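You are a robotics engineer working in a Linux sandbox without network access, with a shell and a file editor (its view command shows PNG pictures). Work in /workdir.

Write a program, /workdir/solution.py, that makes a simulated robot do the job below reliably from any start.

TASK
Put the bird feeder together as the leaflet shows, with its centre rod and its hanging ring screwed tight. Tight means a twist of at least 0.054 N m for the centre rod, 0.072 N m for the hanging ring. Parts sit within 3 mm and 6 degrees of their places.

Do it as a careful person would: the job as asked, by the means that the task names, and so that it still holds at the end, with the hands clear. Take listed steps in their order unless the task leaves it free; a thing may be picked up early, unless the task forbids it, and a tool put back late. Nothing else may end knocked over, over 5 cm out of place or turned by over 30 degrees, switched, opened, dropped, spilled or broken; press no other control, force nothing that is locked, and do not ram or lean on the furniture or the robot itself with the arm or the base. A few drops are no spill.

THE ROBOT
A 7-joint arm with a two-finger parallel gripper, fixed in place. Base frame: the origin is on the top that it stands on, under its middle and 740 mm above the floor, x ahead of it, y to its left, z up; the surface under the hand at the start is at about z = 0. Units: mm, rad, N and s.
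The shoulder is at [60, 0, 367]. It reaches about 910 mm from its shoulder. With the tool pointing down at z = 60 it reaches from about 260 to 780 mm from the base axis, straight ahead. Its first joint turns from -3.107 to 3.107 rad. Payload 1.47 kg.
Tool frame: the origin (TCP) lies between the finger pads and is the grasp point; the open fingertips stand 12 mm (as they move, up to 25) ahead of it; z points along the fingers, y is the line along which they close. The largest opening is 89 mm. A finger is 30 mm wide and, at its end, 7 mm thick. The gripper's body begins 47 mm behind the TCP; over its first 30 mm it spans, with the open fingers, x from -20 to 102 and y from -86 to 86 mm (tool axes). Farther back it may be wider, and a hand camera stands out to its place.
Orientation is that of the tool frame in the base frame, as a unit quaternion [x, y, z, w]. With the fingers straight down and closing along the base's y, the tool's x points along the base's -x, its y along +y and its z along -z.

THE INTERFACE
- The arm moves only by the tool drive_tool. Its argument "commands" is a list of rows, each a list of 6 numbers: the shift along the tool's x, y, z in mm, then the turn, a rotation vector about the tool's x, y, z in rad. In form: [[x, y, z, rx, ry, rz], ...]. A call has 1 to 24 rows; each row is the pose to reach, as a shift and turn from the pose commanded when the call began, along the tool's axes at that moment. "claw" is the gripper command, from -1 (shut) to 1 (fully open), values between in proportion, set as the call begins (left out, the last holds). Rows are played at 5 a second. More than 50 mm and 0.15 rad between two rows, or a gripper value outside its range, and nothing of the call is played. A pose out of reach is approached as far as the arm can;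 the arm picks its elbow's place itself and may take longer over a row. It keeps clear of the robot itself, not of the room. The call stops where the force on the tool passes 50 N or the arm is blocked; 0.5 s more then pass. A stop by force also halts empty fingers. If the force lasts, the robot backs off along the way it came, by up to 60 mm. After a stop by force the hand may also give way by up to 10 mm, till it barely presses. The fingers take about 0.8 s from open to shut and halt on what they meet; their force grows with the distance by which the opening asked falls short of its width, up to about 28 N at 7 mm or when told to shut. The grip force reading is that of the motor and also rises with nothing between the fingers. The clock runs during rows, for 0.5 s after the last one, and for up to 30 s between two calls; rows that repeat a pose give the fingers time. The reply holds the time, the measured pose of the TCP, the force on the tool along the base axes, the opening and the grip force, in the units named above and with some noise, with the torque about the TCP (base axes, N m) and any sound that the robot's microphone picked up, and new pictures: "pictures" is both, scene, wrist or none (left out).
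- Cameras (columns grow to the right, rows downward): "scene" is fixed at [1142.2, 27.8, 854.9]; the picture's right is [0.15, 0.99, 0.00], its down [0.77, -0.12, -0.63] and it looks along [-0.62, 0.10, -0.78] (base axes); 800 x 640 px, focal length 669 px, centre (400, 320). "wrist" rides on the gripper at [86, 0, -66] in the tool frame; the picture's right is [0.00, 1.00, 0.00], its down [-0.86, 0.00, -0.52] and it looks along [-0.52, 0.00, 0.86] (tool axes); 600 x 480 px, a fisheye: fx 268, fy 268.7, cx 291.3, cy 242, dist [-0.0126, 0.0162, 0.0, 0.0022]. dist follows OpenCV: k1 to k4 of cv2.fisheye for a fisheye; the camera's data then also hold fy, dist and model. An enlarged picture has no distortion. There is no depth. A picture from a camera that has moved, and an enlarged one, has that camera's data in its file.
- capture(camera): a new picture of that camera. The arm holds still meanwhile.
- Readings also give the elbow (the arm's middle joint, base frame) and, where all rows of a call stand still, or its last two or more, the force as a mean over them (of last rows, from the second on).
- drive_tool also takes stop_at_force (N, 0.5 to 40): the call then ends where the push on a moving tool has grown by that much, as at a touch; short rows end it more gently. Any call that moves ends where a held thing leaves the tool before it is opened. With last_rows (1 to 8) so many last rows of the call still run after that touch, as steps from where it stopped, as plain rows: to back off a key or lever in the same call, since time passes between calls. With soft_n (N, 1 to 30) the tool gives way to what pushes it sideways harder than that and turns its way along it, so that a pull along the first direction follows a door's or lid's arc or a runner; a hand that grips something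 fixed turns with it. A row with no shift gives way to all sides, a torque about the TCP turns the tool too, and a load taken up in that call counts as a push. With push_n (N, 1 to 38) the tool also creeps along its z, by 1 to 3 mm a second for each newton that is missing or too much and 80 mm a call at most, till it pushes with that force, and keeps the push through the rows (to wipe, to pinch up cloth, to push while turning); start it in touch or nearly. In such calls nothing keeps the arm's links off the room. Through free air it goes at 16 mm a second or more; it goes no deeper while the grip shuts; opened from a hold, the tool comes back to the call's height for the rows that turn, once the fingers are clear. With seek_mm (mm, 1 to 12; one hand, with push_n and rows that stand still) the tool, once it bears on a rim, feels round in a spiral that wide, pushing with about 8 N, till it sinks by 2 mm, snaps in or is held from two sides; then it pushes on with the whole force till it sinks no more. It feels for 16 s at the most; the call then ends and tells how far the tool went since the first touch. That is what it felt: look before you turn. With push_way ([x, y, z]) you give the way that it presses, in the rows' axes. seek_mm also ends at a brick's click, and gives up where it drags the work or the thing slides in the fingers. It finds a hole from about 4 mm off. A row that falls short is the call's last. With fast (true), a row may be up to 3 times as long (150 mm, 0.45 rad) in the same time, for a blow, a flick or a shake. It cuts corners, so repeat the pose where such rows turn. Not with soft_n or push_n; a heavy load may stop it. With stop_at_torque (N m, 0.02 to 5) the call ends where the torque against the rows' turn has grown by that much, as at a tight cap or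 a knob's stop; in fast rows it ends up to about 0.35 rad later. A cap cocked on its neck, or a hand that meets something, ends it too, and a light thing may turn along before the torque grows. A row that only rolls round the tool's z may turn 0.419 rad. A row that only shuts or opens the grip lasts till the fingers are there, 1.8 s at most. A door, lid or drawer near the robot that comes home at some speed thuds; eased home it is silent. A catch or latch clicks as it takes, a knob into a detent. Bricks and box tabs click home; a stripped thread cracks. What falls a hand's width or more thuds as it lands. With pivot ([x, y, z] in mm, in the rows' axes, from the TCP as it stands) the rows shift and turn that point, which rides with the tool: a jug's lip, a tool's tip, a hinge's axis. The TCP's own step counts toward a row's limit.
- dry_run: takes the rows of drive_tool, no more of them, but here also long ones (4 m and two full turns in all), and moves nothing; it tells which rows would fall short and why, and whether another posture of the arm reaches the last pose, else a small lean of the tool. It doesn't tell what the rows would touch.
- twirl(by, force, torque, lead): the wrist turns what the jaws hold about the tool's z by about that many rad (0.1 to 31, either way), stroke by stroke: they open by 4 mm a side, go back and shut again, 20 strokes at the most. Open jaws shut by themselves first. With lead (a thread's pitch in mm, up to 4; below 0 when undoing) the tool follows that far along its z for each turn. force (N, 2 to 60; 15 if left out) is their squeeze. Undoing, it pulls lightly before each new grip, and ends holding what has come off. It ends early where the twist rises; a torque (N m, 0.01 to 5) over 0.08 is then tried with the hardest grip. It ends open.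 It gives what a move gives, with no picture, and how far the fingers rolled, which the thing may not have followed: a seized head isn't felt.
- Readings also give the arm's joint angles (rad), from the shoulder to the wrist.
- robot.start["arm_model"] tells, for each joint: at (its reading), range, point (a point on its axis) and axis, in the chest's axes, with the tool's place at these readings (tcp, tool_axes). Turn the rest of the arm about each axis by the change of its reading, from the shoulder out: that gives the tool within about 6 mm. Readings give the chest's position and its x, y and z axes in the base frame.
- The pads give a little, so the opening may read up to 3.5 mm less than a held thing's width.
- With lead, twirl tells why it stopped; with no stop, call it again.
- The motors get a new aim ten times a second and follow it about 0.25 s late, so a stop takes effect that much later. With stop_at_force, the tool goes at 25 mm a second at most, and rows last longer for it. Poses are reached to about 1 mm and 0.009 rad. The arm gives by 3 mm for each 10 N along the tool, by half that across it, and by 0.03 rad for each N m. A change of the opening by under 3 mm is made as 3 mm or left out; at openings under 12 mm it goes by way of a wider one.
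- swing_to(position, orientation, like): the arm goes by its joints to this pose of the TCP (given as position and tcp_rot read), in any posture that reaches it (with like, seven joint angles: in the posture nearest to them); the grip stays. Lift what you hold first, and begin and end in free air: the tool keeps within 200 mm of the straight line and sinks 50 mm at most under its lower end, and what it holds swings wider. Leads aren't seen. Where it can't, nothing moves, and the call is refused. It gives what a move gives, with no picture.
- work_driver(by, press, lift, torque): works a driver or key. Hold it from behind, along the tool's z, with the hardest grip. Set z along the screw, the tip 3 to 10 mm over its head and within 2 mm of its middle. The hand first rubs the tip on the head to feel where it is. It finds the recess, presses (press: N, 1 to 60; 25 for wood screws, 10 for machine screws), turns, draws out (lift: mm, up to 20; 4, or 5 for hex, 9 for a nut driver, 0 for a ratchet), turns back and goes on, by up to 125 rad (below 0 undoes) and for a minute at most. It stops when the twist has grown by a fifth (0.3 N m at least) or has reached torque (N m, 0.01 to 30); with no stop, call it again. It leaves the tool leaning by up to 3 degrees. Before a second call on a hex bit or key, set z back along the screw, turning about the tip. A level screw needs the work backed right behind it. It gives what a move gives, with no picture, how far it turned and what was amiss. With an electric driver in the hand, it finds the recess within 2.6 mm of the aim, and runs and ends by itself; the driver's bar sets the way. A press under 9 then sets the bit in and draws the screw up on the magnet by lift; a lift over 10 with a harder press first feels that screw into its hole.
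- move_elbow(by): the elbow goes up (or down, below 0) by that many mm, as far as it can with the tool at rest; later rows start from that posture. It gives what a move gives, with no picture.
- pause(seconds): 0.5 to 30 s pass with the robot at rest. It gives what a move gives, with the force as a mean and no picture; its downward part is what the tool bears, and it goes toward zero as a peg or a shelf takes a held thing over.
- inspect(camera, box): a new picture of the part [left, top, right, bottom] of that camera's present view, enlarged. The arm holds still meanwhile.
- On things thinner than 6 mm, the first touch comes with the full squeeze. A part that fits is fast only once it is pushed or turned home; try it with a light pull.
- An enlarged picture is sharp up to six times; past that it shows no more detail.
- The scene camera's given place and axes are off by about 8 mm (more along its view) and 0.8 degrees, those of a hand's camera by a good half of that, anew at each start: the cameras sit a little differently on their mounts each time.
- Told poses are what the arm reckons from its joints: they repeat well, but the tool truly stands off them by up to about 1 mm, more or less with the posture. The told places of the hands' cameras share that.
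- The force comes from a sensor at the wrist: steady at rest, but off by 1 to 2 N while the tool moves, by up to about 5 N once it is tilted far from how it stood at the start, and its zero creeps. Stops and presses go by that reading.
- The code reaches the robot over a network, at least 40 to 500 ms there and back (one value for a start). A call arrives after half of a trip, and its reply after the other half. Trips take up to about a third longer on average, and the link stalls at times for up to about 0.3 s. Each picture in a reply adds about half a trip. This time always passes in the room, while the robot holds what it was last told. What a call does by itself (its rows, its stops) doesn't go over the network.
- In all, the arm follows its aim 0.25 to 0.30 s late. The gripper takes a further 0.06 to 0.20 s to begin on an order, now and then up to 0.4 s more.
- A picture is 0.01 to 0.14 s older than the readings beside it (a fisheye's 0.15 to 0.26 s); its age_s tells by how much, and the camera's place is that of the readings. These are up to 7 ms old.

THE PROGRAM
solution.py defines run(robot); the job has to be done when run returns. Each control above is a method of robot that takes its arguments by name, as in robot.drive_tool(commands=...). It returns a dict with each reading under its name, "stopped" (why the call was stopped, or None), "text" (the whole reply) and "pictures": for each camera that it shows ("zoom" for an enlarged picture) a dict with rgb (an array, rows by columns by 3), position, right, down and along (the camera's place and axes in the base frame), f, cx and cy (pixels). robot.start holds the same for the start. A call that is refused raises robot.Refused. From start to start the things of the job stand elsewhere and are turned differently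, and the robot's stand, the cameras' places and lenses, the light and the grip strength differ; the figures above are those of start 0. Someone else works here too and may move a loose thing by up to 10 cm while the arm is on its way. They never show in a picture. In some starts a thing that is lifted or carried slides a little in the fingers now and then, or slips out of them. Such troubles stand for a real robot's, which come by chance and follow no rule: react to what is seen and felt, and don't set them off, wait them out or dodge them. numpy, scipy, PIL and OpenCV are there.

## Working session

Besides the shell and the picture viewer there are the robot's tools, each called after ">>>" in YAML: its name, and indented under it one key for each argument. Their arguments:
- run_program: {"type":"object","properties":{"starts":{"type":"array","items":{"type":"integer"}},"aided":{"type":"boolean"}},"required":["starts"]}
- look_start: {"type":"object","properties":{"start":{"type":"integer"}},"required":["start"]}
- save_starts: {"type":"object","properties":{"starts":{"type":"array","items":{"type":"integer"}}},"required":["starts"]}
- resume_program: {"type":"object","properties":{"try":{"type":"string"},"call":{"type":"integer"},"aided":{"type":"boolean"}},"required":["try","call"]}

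Start 0 reads:
time: 0.0
position: [461.2, -40.8, 333.6]
tcp_rot: [-0.001, 1.0, 0.0, 0.0]
ft_force: [0.0, 0.0, 0.0]
moment: [0.0, 0.0, 0.0]
finger_gap: 88.9
grasp_force: 0.1
joint angles: [1.424, 1.066, -1.99, 2.175, 0.927, 1.59, 2.274]
elbow: [143.2, 236.9, 527.8]
chest position: [0.1, 0.1, 367.0]
chest axes: [[1.0, 0.0002, 0.0], [-0.0002, 1.0, 0.0], [0.0, 0.0, 1.0]]
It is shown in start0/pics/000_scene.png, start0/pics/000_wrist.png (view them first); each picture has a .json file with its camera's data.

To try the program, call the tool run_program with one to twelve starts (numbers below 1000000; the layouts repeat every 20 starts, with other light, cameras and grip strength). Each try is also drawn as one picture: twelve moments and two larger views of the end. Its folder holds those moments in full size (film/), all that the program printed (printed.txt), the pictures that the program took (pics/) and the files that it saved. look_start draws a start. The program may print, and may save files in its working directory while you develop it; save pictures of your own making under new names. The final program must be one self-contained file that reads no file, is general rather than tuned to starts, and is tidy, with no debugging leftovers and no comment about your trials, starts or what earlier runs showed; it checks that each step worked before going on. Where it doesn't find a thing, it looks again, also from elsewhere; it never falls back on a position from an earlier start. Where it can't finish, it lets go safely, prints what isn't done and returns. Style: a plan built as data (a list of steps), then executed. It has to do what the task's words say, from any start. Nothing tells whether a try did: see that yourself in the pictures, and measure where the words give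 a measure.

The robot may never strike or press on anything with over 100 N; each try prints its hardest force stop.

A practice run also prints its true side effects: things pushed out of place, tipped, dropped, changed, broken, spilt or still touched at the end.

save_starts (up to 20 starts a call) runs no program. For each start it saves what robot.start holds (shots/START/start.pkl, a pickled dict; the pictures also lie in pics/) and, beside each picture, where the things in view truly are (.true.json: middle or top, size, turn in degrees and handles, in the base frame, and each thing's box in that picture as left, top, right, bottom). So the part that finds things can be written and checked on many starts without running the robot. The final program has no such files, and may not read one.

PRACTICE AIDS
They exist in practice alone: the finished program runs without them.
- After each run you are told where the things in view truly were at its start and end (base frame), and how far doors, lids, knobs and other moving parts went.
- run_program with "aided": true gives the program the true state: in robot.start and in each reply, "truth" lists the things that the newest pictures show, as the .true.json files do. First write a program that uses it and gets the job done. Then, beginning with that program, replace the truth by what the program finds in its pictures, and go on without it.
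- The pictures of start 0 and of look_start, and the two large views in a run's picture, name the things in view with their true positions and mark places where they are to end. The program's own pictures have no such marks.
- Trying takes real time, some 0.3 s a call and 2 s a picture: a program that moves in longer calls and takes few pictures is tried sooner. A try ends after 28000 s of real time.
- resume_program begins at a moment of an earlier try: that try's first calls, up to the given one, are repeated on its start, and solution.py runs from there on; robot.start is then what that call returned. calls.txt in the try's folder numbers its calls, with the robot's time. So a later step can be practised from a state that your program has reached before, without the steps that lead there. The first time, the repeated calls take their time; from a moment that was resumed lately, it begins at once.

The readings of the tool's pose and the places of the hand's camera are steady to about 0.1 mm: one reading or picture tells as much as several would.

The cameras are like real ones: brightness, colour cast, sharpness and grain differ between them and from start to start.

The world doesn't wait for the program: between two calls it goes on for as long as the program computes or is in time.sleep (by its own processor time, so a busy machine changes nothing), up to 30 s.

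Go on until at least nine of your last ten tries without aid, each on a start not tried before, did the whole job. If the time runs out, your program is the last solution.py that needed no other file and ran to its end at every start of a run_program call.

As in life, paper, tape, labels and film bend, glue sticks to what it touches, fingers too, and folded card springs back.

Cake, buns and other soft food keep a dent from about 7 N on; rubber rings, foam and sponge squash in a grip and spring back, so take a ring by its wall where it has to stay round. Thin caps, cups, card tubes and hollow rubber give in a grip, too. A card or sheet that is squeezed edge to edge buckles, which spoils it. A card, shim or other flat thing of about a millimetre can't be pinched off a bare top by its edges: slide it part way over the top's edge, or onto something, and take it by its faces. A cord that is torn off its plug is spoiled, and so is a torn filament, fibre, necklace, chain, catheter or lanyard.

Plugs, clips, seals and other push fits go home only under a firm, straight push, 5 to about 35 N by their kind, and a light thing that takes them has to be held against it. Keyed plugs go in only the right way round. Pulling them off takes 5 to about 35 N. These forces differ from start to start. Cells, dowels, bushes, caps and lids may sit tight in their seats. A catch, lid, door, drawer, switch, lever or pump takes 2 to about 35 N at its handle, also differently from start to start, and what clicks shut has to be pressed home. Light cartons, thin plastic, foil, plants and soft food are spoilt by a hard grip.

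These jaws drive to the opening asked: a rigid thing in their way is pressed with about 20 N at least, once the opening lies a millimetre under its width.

```bash
cd /workdir; ls -laR . | head -50; cat start0/pics/*.json; nproc; free -g; python3 -c "import cv2, scipy, numpy; print(cv2.__version__, scipy.__version__, numpy.__version__)"
```

```text
.:
total 16
drwxr-xr-x  4 agent agent 4096 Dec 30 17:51 .
drwxr-xr-x 22 root  root  4096 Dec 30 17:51 ..
drwxr-xr-x  2 agent agent 4096 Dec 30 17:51 pics
drwxr-xr-x  3 agent agent 4096 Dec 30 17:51 start0

./pics:
total 8
drwxr-xr-x 2 agent agent 4096 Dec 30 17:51 .
drwxr-xr-x 4 agent agent 4096 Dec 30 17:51 ..

./start0:
total 12
drwxr-xr-x 3 agent agent 4096 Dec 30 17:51 .
drwxr-xr-x 4 agent agent 4096 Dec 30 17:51 ..
drwxr-xr-x 2 agent agent 4096 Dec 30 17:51 pics

./start0/pics:
total 1264
drwxr-xr-x 2 agent agent   4096 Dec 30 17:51 .
drwxr-xr-x 3 agent agent   4096 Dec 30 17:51 ..
-rw-r--r-- 1 agent agent    193 Jan  1  1970 000_scene.json
-rw-r--r-- 1 agent agent 853192 Jan  1  1970 000_scene.png
-rw-r--r-- 1 agent agent    263 Jan  1  1970 000_wrist.json
-rw-r--r-- 1 agent agent 419574 Jan  1  1970 000_wrist.png
{"position": [1142.2, 27.8, 854.9], "right": [0.155, 0.9879, 0.0], "down": [0.7697, -0.1208, -0.6269], "along": [-0.6193, 0.0972, -0.7791], "f": 668.6, "cx": 400.0, "cy": 320.0, "age_s": 0.039}{"position": [375.9, -42.6, 399.8], "right": [-0.001, 1.0, 0.0006], "down": [0.8557, 0.0006, 0.5175], "along": [0.5175, 0.001, -0.8557], "f": 268.0, "cx": 291.3, "cy": 242.0, "fy": 268.7, "dist": [-0.0126, 0.0162, 0.0, 0.0022], "model": "fisheye", "age_s": 0.206}2
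               total        used        free      shared  buff/cache   available
Mem:               3           0           3           0           0           3
Swap:              0           0           0
4.12.0 1.16.1 2.3.5
```

View /workdir/start0/pics/000_scene.png

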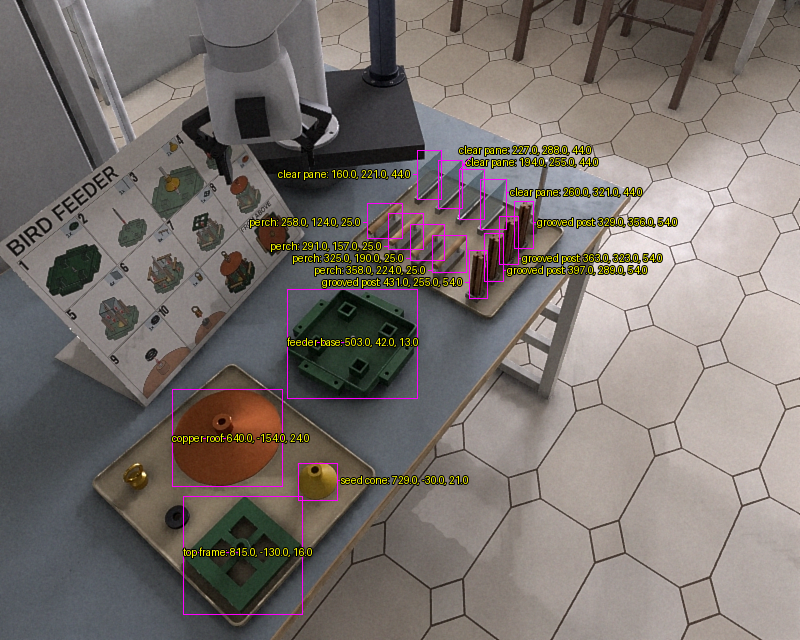

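View /workdir/start0/pics/000_wrist.png

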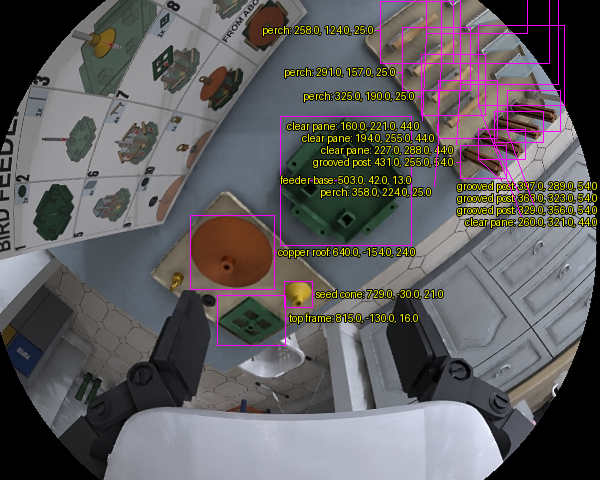

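>>> save_starts:
  starts: [0,1,2,3,4,5,6,7,8,9]

```text
shots/0: start.pkl, pics/000_scene.true.json, pics/000_wrist.true.json
shots/1: start.pkl, pics/000_scene.true.json, pics/000_wrist.true.json
shots/2: start.pkl, pics/000_scene.true.json, pics/000_wrist.true.json
shots/3: start.pkl, pics/000_scene.true.json, pics/000_wrist.true.json
shots/4: start.pkl, pics/000_scene.true.json, pics/000_wrist.true.json
shots/5: start.pkl, pics/000_scene.true.json, pics/000_wrist.true.json
shots/6: start.pkl, pics/000_scene.true.json, pics/000_wrist.true.json
start 7: the simulator could not run this start; take another
shots/8: start.pkl, pics/000_scene.true.json, pics/000_wrist.true.json
shots/9: start.pkl, pics/000_scene.true.json, pics/000_wrist.true.json
```

```bash
cd /workdir; cat > solution.py <<'EOF'
import numpy as np, pickle
def run(robot):
    s = robot.start
    print({k:v for k,v in s.items() if k!='pictures'})
    for box in ([0,90,300,410],[0,200,130,330],[70,150,200,280],[130,110,260,240],[50,280,180,410],[120,220,250,350],[180,160,310,290],[350,130,570,330],[270,270,430,410],[80,350,390,630]):
        r = robot.inspect(camera='scene', box=box)
        print(r['text'])
EOF
```

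```text
(no output)
```

>>> run_program:
  starts: [0]
  aided: true

```text
start 0: the program ran to its end; ended at 5 s after 10 calls; force stops 0; side effects: none; picture: runs/002_start0/film.png
truly, at the start (base frame, mm): feeder base middle [503.0, 42.0, 13.0], turned 139.0 degrees; seed cone middle [729.0, -30.0, 21.0], turned 133.0 degrees; grooved post middle [431.0, 255.0, 54.0], turned 135.0 degrees; clear pane middle [160.0, 221.0, 44.0], turned 135.0 degrees; perch middle [258.0, 124.0, 25.0], turned 135.0 degrees; grooved post middle [397.0, 289.0, 54.0], turned 135.0 degrees; clear pane middle [194.0, 255.0, 44.0], turned 135.0 degrees; perch middle [291.0, 157.0, 25.0], turned 135.0 degrees; grooved post middle [363.0, 323.0, 54.0], turned 135.0 degrees; clear pane middle [227.0, 288.0, 44.0], turned 135.0 degrees; perch middle [325.0, 190.0, 25.0], turned 135.0 degrees; grooved post middle [329.0, 356.0, 54.0], turned 135.0 degrees; clear pane middle [260.0, 321.0, 44.0], turned 135.0 degrees; perch middle [358.0, 224.0, 25.0], turned 135.0 degrees; top frame middle [815.0, -130.0, 16.0], turned 133.0 degrees; copper roof middle [640.0, -154.0, 24.0], turned 133.0 degrees
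truly, at the end (base frame, mm): feeder base middle [503.0, 42.0, 13.0], turned 139.0 degrees; seed cone middle [729.0, -30.0, 21.0], turned 133.0 degrees; grooved post middle [431.0, 255.0, 54.0], turned 135.0 degrees; clear pane middle [160.0, 221.0, 44.0], turned 135.0 degrees; perch middle [258.0, 124.0, 25.0], turned 135.0 degrees; grooved post middle [397.0, 289.0, 54.0], turned 135.0 degrees; clear pane middle [194.0, 255.0, 44.0], turned 135.0 degrees; perch middle [291.0, 157.0, 25.0], turned 135.0 degrees; grooved post middle [363.0, 323.0, 54.0], turned 135.0 degrees; clear pane middle [227.0, 288.0, 44.0], turned 135.0 degrees; perch middle [325.0, 190.0, 25.0], turned 135.0 degrees; grooved post middle [329.0, 356.0, 54.0], turned 135.0 degrees; clear pane middle [260.0, 321.0, 44.0], turned 135.0 degrees; perch middle [358.0, 224.0, 25.0], turned 135.0 degrees; top frame middle [815.0, -130.0, 16.0], turned 133.0 degrees; copper roof middle [640.0, -154.0, 24.0], turned 133.0 degrees
, 80.0], 'yaw': 135.0, 'tilt': 0, 'foot_top_z': [4.0, 84.0]}, {'name': 'perch', 'centre': [291.0, 157.0, 25.0], 'size': [88.0, 12.0, 42.0], 'yaw': 135.0, 'tilt': 0, 'foot_top_z': [4.0, 46.0]}, {'name': 'grooved post', 'centre': [363.0, 323.0, 54.0], 'size': [16.0, 16.0, 100.0], 'yaw': 135.0, 'tilt': 0, 'foot_top_z': [4.0, 104.0]}, {'name': 'clear pane', 'centre': [227.0, 288.0, 44.0], 'size': [71.0, 3.0, 80.0], 'yaw': 135.0, 'tilt': 0, 'foot_top_z': [4.0, 84.0]}, {'name': 'perch', 'centre': [325.0, 190.0, 25.0], 'size': [88.0, 12.0, 42.0], 'yaw': 135.0, 'tilt': 0, 'foot_top_z': [4.0, 46.0]}, {'name': 'grooved post', 'centre': [329.0, 356.0, 54.0], 'size': [16.0, 16.0, 100.0], 'yaw': 135.0, 'tilt': 0, 'foot_top_z': [4.0, 104.0]}, {'name': 'clear pane', 'centre': [260.0, 321.0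, 44.0], 'size': [71.0, 3.0, 80.0], 'yaw': 135.0, 'tilt': 0, 'foot_top_z': [4.0, 84.0]}, {'name': 'perch', 'centre': [358.0, 224.0, 25.0], 'size': [88.0, 12.0, 42.0], 'yaw': 135.0, 'tilt': 0, 'foot_top_z': [4.0, 46.0]}, {'name': 'top frame', 'centre': [815.0, -130.0, 16.0], 'size': [105.0, 105.0, 23.0], 'yaw': 133.0, 'tilt': 0, 'foot_top_z': [4.0, 27.0]}, {'name': 'copper roof', 'centre': [640.0, -154.0, 24.0], 'size': [156.0, 156.0, 40.0], 'yaw': 133.0, 'tilt': 0, 'foot_top_z': [4.0, 44.0]}], 'arm_model': {'at': [1.42489, 1.0657, -1.98968, 2.17398, 0.92642, 1.58965, 2.27469], 'range': [[-3.05433, 3.05433], [-2.02458, 2.05949], [-3.05433, 3.05433], [-0.05236, 3.15905], [-3.05433, 3.05433], [-1.65806, 3.10669], [-3.05433, 3.05433]], 'point': [[60.0, 0.0, 0.0], [60.0, 0.0, 0.0], [97.3, 253.7, 141.8], [143.2, 236.5, 160.5], [412.0, 16.7, 213.4], [412.0, 16.7, 213.4], [461.2, -41.1, 116.4]], 'axis': [[0.0, 0.0, 1.0], [-0.9894, 0.1455, 0.0], [0.1273, 0.8658, 0.4839], [0.4668, 0.3782, -0.7995], [0.6485, -0.761, 0.0187], [0.7611, 0.6486, -0.0001], [-0.0001, 0.0, -1.0]], 'slides': [False, False, False, False, False, False, False], 'tcp': [461.2, -41.1, -33.4], 'tool_axes': [[-1.0, -0.0019, 0.0001], [-0.0019, 1.0, 0.0], [-0.0001, 0.0, -1.0]]}}
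2.00 times; it has an f, cx and cy of its own
4.92 times; it has an f, cx and cy of its own
4.92 times; it has an f, cx and cy of its own
4.92 times; it has an f, cx and cy of its own
4.92 times; it has an f, cx and cy of its own
4.92 times; it has an f, cx and cy of its own
4.92 times; it has an f, cx and cy of its own
3.20 times; it has an f, cx and cy of its own
4.57 times; it has an f, cx and cy of its own
2.29 times; it has an f, cx and cy of its own
```

```bash
cd /workdir; ls -R runs shots/0; cat runs/002_start0/calls.txt; python3 -c "
import json
for t in json.load(open('shots/0/pics/000_scene.true.json')): print(t)
"; python3 - <<'EOF'
import pickle
s=pickle.load(open('/workdir/shots/0/start.pkl','rb'))
for k,v in s.items():
    if k!='pictures': print(k, v)
print({k:{a:(b if a!='rgb' else b.shape) for a,b in v.items()} for k,v in s['pictures'].items()})
EOF
```

```text
runs:
002_start0

runs/002_start0:
calls.txt
film
film.png
pics
printed.txt
solution.py

runs/002_start0/film:
00_0s.png
01_0s.png
02_0s.png
03_5s.png
04_5s.png
05_5s.png
06_5s.png
07_5s.png
08_5s.png
09_5s.png
10_5s.png
11_5s.png

runs/002_start0/pics:
000_scene.json
000_scene.png
000_wrist.json
000_wrist.png
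001_zoom.json
001_zoom.png
002_zoom.json
002_zoom.png
003_zoom.json
003_zoom.png
004_zoom.json
004_zoom.png
005_zoom.json
005_zoom.png
006_zoom.json
006_zoom.png
007_zoom.json
007_zoom.png
008_zoom.json
008_zoom.png
009_zoom.json
009_zoom.png
010_zoom.json
010_zoom.png

shots/0:
pics
start.pkl

shots/0/pics:
000_scene.json
000_scene.png
000_scene.true.json
000_wrist.json
000_wrist.png
000_wrist.true.json
1 0.2 s inspect
2 0.8 s inspect
3 1.3 s inspect
4 1.9 s inspect
5 2.4 s inspect
6 3.0 s inspect
7 3.5 s inspect
8 4.0 s inspect
9 4.6 s inspect
10 5.1 s inspect
time_s
things
stopped None
text time: 0.0
position: [461.2, -40.8, 333.6]
tcp_rot: [-0.001, 1.0, 0.0, 0.0]
ft_force: [0.0, 0.0, 0.0]
moment: [0.0, 0.0, 0.0]
finger_gap: 88.9
grasp_force: 0.1
joint angles: [1.424, 1.066, -1.99, 2.175, 0.927, 1.59, 2.274]
elbow: [143.2, 236.9, 527.8]
chest position: [0.1, 0.1, 367.0]
chest axes: [[1.0, 0.0002, 0.0], [-0.0002, 1.0, 0.0], [0.0, 0.0, 1.0]]
time 0.0
position [461.2, -40.8, 333.6]
tcp_rot [-0.001, 1.0, 0.0, 0.0]
ft_force [0.0, 0.0, 0.0]
moment [0.0, 0.0, 0.0]
finger_gap 88.9
grasp_force 0.1
joint angles [1.424, 1.066, -1.99, 2.175, 0.927, 1.59, 2.274]
elbow [143.2, 236.9, 527.8]
chest position [0.1, 0.1, 367.0]
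chest axes [[1.0, 0.0002, 0.0], [-0.0002, 1.0, 0.0], [0.0, 0.0, 1.0]]
arm_model {'at': [1.42489, 1.0657, -1.98968, 2.17398, 0.92642, 1.58965, 2.27469], 'range': [[-3.05433, 3.05433], [-2.02458, 2.05949], [-3.05433, 3.05433], [-0.05236, 3.15905], [-3.05433, 3.05433], [-1.65806, 3.10669], [-3.05433, 3.05433]], 'point': [[60.0, 0.0, 0.0], [60.0, 0.0, 0.0], [97.3, 253.7, 141.8], [143.2, 236.5, 160.5], [412.0, 16.7, 213.4], [412.0, 16.7, 213.4], [461.2, -41.1, 116.4]], 'axis': [[0.0, 0.0, 1.0], [-0.9894, 0.1455, 0.0], [0.1273, 0.8658, 0.4839], [0.4668, 0.3782, -0.7995], [0.6485, -0.761, 0.0187], [0.7611, 0.6486, -0.0001], [-0.0001, 0.0, -1.0]], 'slides': [False, False, False, False, False, False, False], 'tcp': [461.2, -41.1, -33.4], 'tool_axes': [[-1.0, -0.0019, 0.0001], [-0.0019, 1.0, 0.0], [-0.0001, 0.0, -1.0]]}
{'scene': {'position': array([1142.2,   27.8,  854.9]), 'right': array([0.155 , 0.9879, 0.    ]), 'down': array([ 0.7697, -0.1208, -0.6269]), 'along': array([-0.6193,  0.0972, -0.7791]), 'f': 668.6, 'cx': 400.0, 'cy': 320.0, 'age_s': 0.039, 'rgb': (640, 800, 3)}, 'wrist': {'position': array([375.9, -42.6, 399.8]), 'right': array([-1.e-03,  1.e+00,  6.e-04]), 'down': array([8.557e-01, 6.000e-04, 5.175e-01]), 'along': array([ 0.5175,  0.001 , -0.8557]), 'f': 268.0, 'cx': 291.3, 'cy': 242.0, 'fy': 268.7, 'dist': array([-0.0126,  0.0162,  0.    ,  0.0022]), 'model': 'fisheye', 'age_s': 0.206, 'rgb': (480, 600, 3)}}
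```

```bash
cd /workdir; python3 -c "
import json
d=json.load(open('shots/0/pics/000_scene.true.json'))
print(d['time_s'])
for t in d['things']: print(t)
"; cat runs/002_start0/pics/001_zoom.json
```

```text
0.0
{'name': 'feeder base', 'centre': [503.0, 42.0, 13.0], 'size': [182.0, 182.0, 26.0], 'yaw': 139.0, 'tilt': 0, 'foot_top_z': [0.0, 26.0], 'box': [287, 289, 417, 398]}
{'name': 'seed cone', 'centre': [729.0, -30.0, 21.0], 'size': [54.0, 51.0, 34.0], 'yaw': 133.0, 'tilt': 0, 'foot_top_z': [4.0, 38.0], 'box': [298, 463, 337, 500]}
{'name': 'grooved post', 'centre': [431.0, 255.0, 54.0], 'size': [16.0, 16.0, 100.0], 'yaw': 135.0, 'tilt': 0, 'foot_top_z': [4.0, 104.0], 'box': [469, 250, 487, 298]}
{'name': 'clear pane', 'centre': [160.0, 221.0, 44.0], 'size': [71.0, 3.0, 80.0], 'yaw': 135.0, 'tilt': 0, 'foot_top_z': [4.0, 84.0], 'box': [417, 150, 441, 199]}
{'name': 'perch', 'centre': [258.0, 124.0, 25.0], 'size': [88.0, 12.0, 42.0], 'yaw': 135.0, 'tilt': 0, 'foot_top_z': [4.0, 46.0], 'box': [367, 203, 402, 238]}
{'name': 'grooved post', 'centre': [397.0, 289.0, 54.0], 'size': [16.0, 16.0, 100.0], 'yaw': 135.0, 'tilt': 0, 'foot_top_z': [4.0, 104.0], 'box': [484, 233, 503, 281]}
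{'name': 'clear pane', 'centre': [194.0, 255.0, 44.0], 'size': [71.0, 3.0, 80.0], 'yaw': 135.0, 'tilt': 0, 'foot_top_z': [4.0, 84.0], 'box': [438, 160, 462, 208]}
{'name': 'perch', 'centre': [291.0, 157.0, 25.0], 'size': [88.0, 12.0, 42.0], 'yaw': 135.0, 'tilt': 0, 'foot_top_z': [4.0, 46.0], 'box': [388, 213, 423, 249]}
{'name': 'grooved post', 'centre': [363.0, 323.0, 54.0], 'size': [16.0, 16.0, 100.0], 'yaw': 135.0, 'tilt': 0, 'foot_top_z': [4.0, 104.0], 'box': [499, 216, 518, 264]}
{'name': 'clear pane', 'centre': [227.0, 288.0, 44.0], 'size': [71.0, 3.0, 80.0], 'yaw': 135.0, 'tilt': 0, 'foot_top_z': [4.0, 84.0], 'box': [459, 169, 484, 219]}
{'name': 'perch', 'centre': [325.0, 190.0, 25.0], 'size': [88.0, 12.0, 42.0], 'yaw': 135.0, 'tilt': 0, 'foot_top_z': [4.0, 46.0], 'box': [410, 224, 444, 260]}
{'name': 'grooved post', 'centre': [329.0, 356.0, 54.0], 'size': [16.0, 16.0, 100.0], 'yaw': 135.0, 'tilt': 0, 'foot_top_z': [4.0, 104.0], 'box': [514, 201, 533, 248]}
{'name': 'clear pane', 'centre': [260.0, 321.0, 44.0], 'size': [71.0, 3.0, 80.0], 'yaw': 135.0, 'tilt': 0, 'foot_top_z': [4.0, 84.0], 'box': [480, 179, 506, 229]}
{'name': 'perch', 'centre': [358.0, 224.0, 25.0], 'size': [88.0, 12.0, 42.0], 'yaw': 135.0, 'tilt': 0, 'foot_top_z': [4.0, 46.0], 'box': [432, 235, 466, 272]}
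{'name': 'top frame', 'centre': [815.0, -130.0, 16.0], 'size': [105.0, 105.0, 23.0], 'yaw': 133.0, 'tilt': 0, 'foot_top_z': [4.0, 27.0], 'box': [183, 496, 302, 614]}
{'name': 'copper roof', 'centre': [640.0, -154.0, 24.0], 'size': [156.0, 156.0, 40.0], 'yaw': 133.0, 'tilt': 0, 'foot_top_z': [4.0, 44.0], 'box': [172, 389, 282, 486]}
{"position": [1142.2, 27.8, 854.9], "right": [0.155, 0.9879, 0.0], "down": [0.7697, -0.1208, -0.6269], "along": [-0.6193, 0.0972, -0.7791], "f": 1337.2, "cx": 800.0, "cy": 460.0, "age_s": 0.026}
```

View /workdir/runs/002_start0/pics/001_zoom.png

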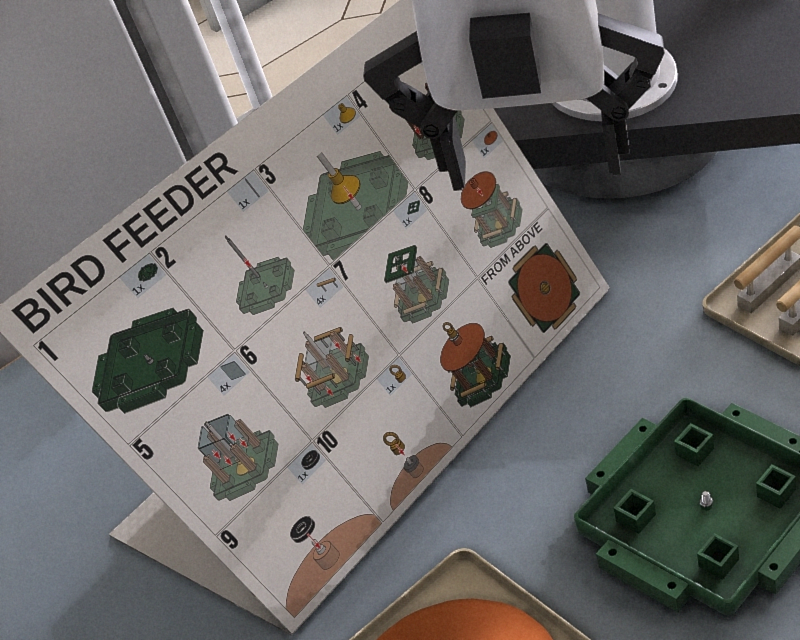

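View /workdir/runs/002_start0/pics/008_zoom.png

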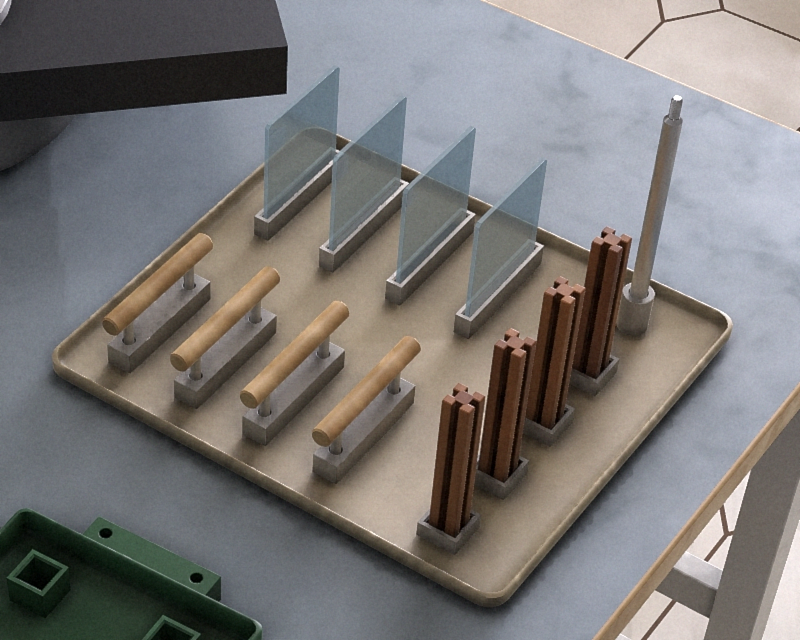

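View /workdir/runs/002_start0/pics/009_zoom.png

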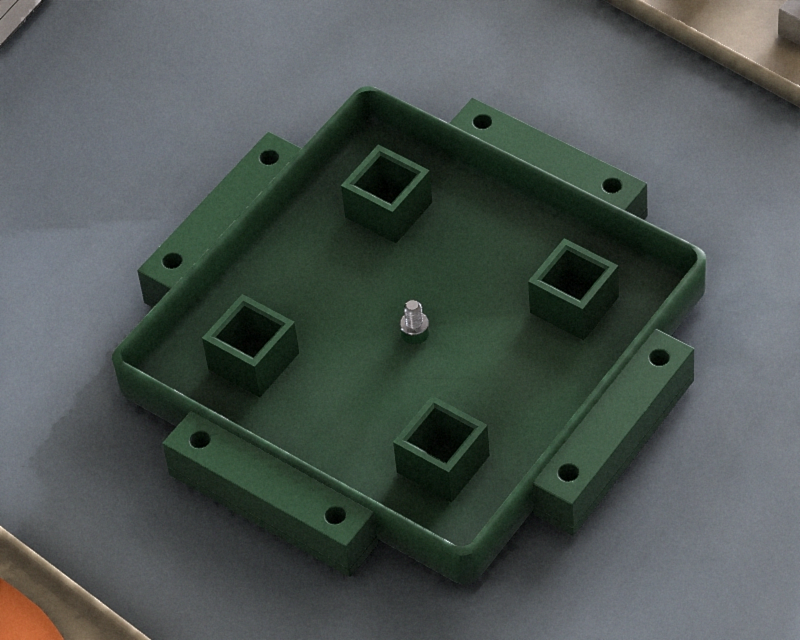

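View /workdir/runs/002_start0/pics/010_zoom.png

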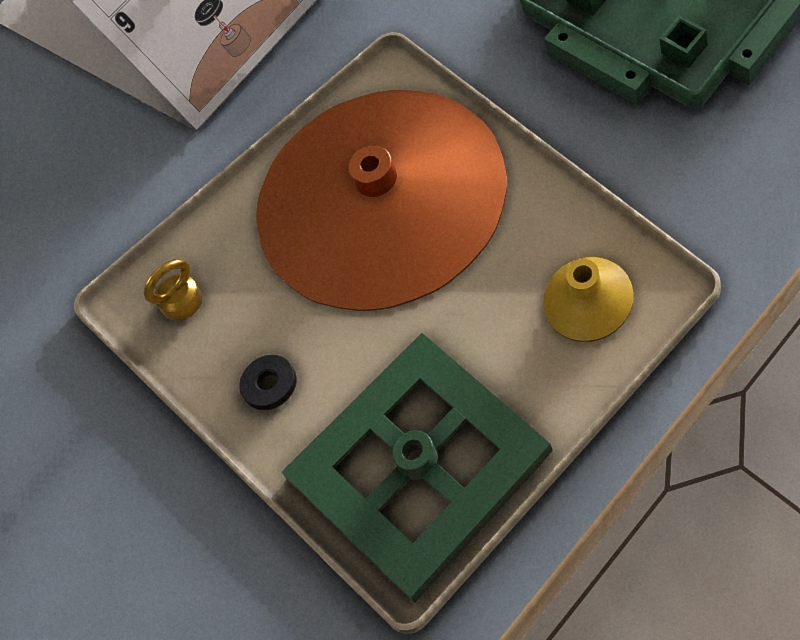

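View /workdir/runs/002_start0/film.png

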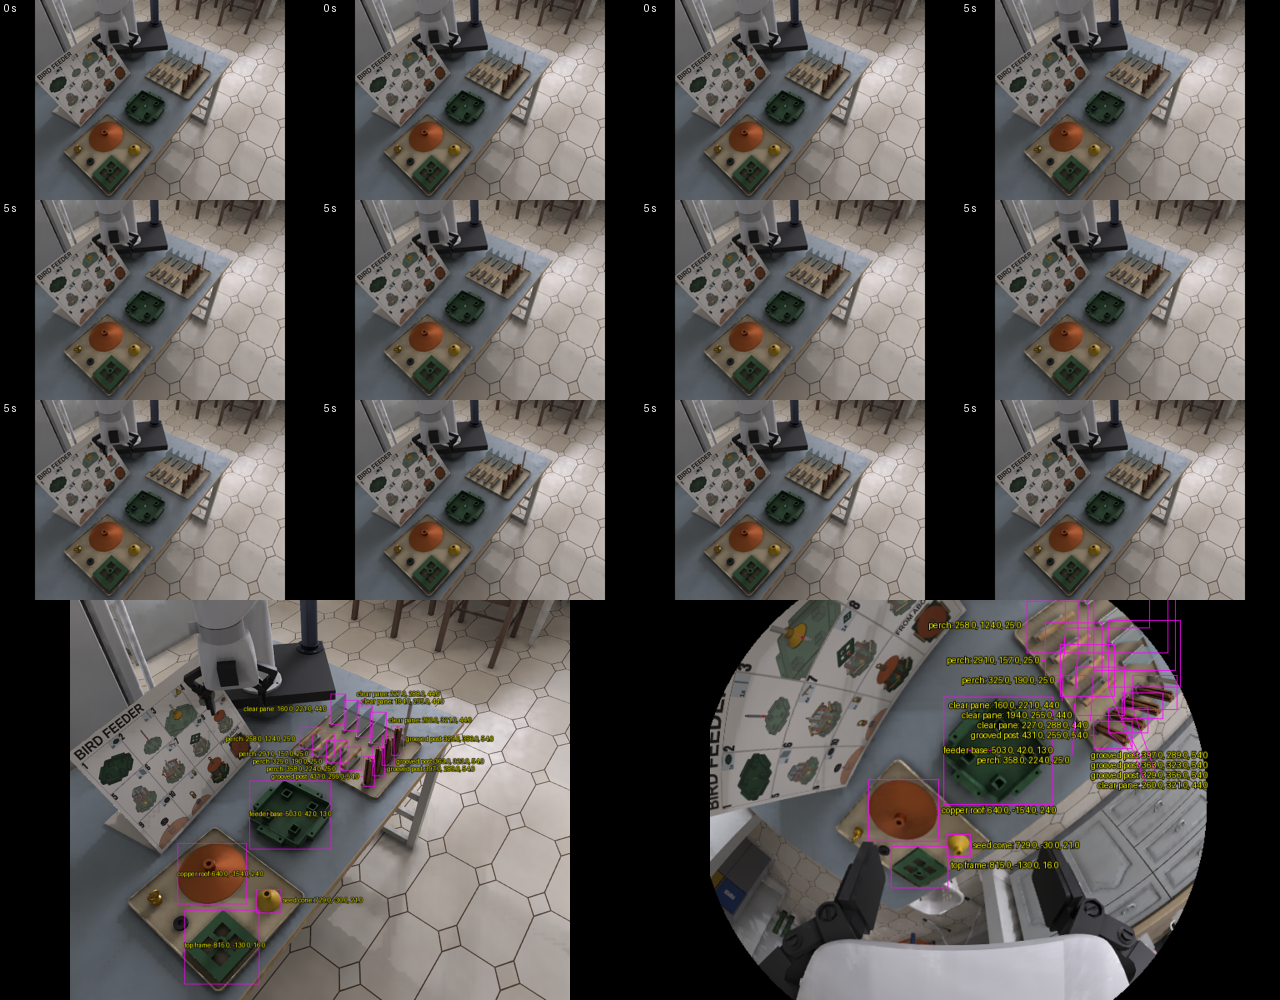

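```bash
cd /workdir; python3 - <<'EOF'
from PIL import Image
import glob
ims=[Image.open(f'runs/002_start0/pics/00{i}_zoom.png') for i in range(2,8)]
print([i.size for i in ims])
W=Image.new('RGB',(2400,1280))
for k,i in enumerate(ims): W.paste(i,((k%3)*800,(k//3)*640))
W.save('pics/leaf.png')
ss=[1,2,3,4,5,6,8,9]
for j in range(2):
    W=Image.new('RGB',(1600,1280))
    for k,s in enumerate(ss[j*4:j*4+4]):
        W.paste(Image.open(f'shots/{s}/pics/000_scene.png'),((k%2)*800,(k//2)*640))
    W.save(f'pics/starts{j}.png')
EOF
```

```text
[(800, 640), (800, 640), (800, 640), (800, 640), (800, 640), (800, 640)]
```

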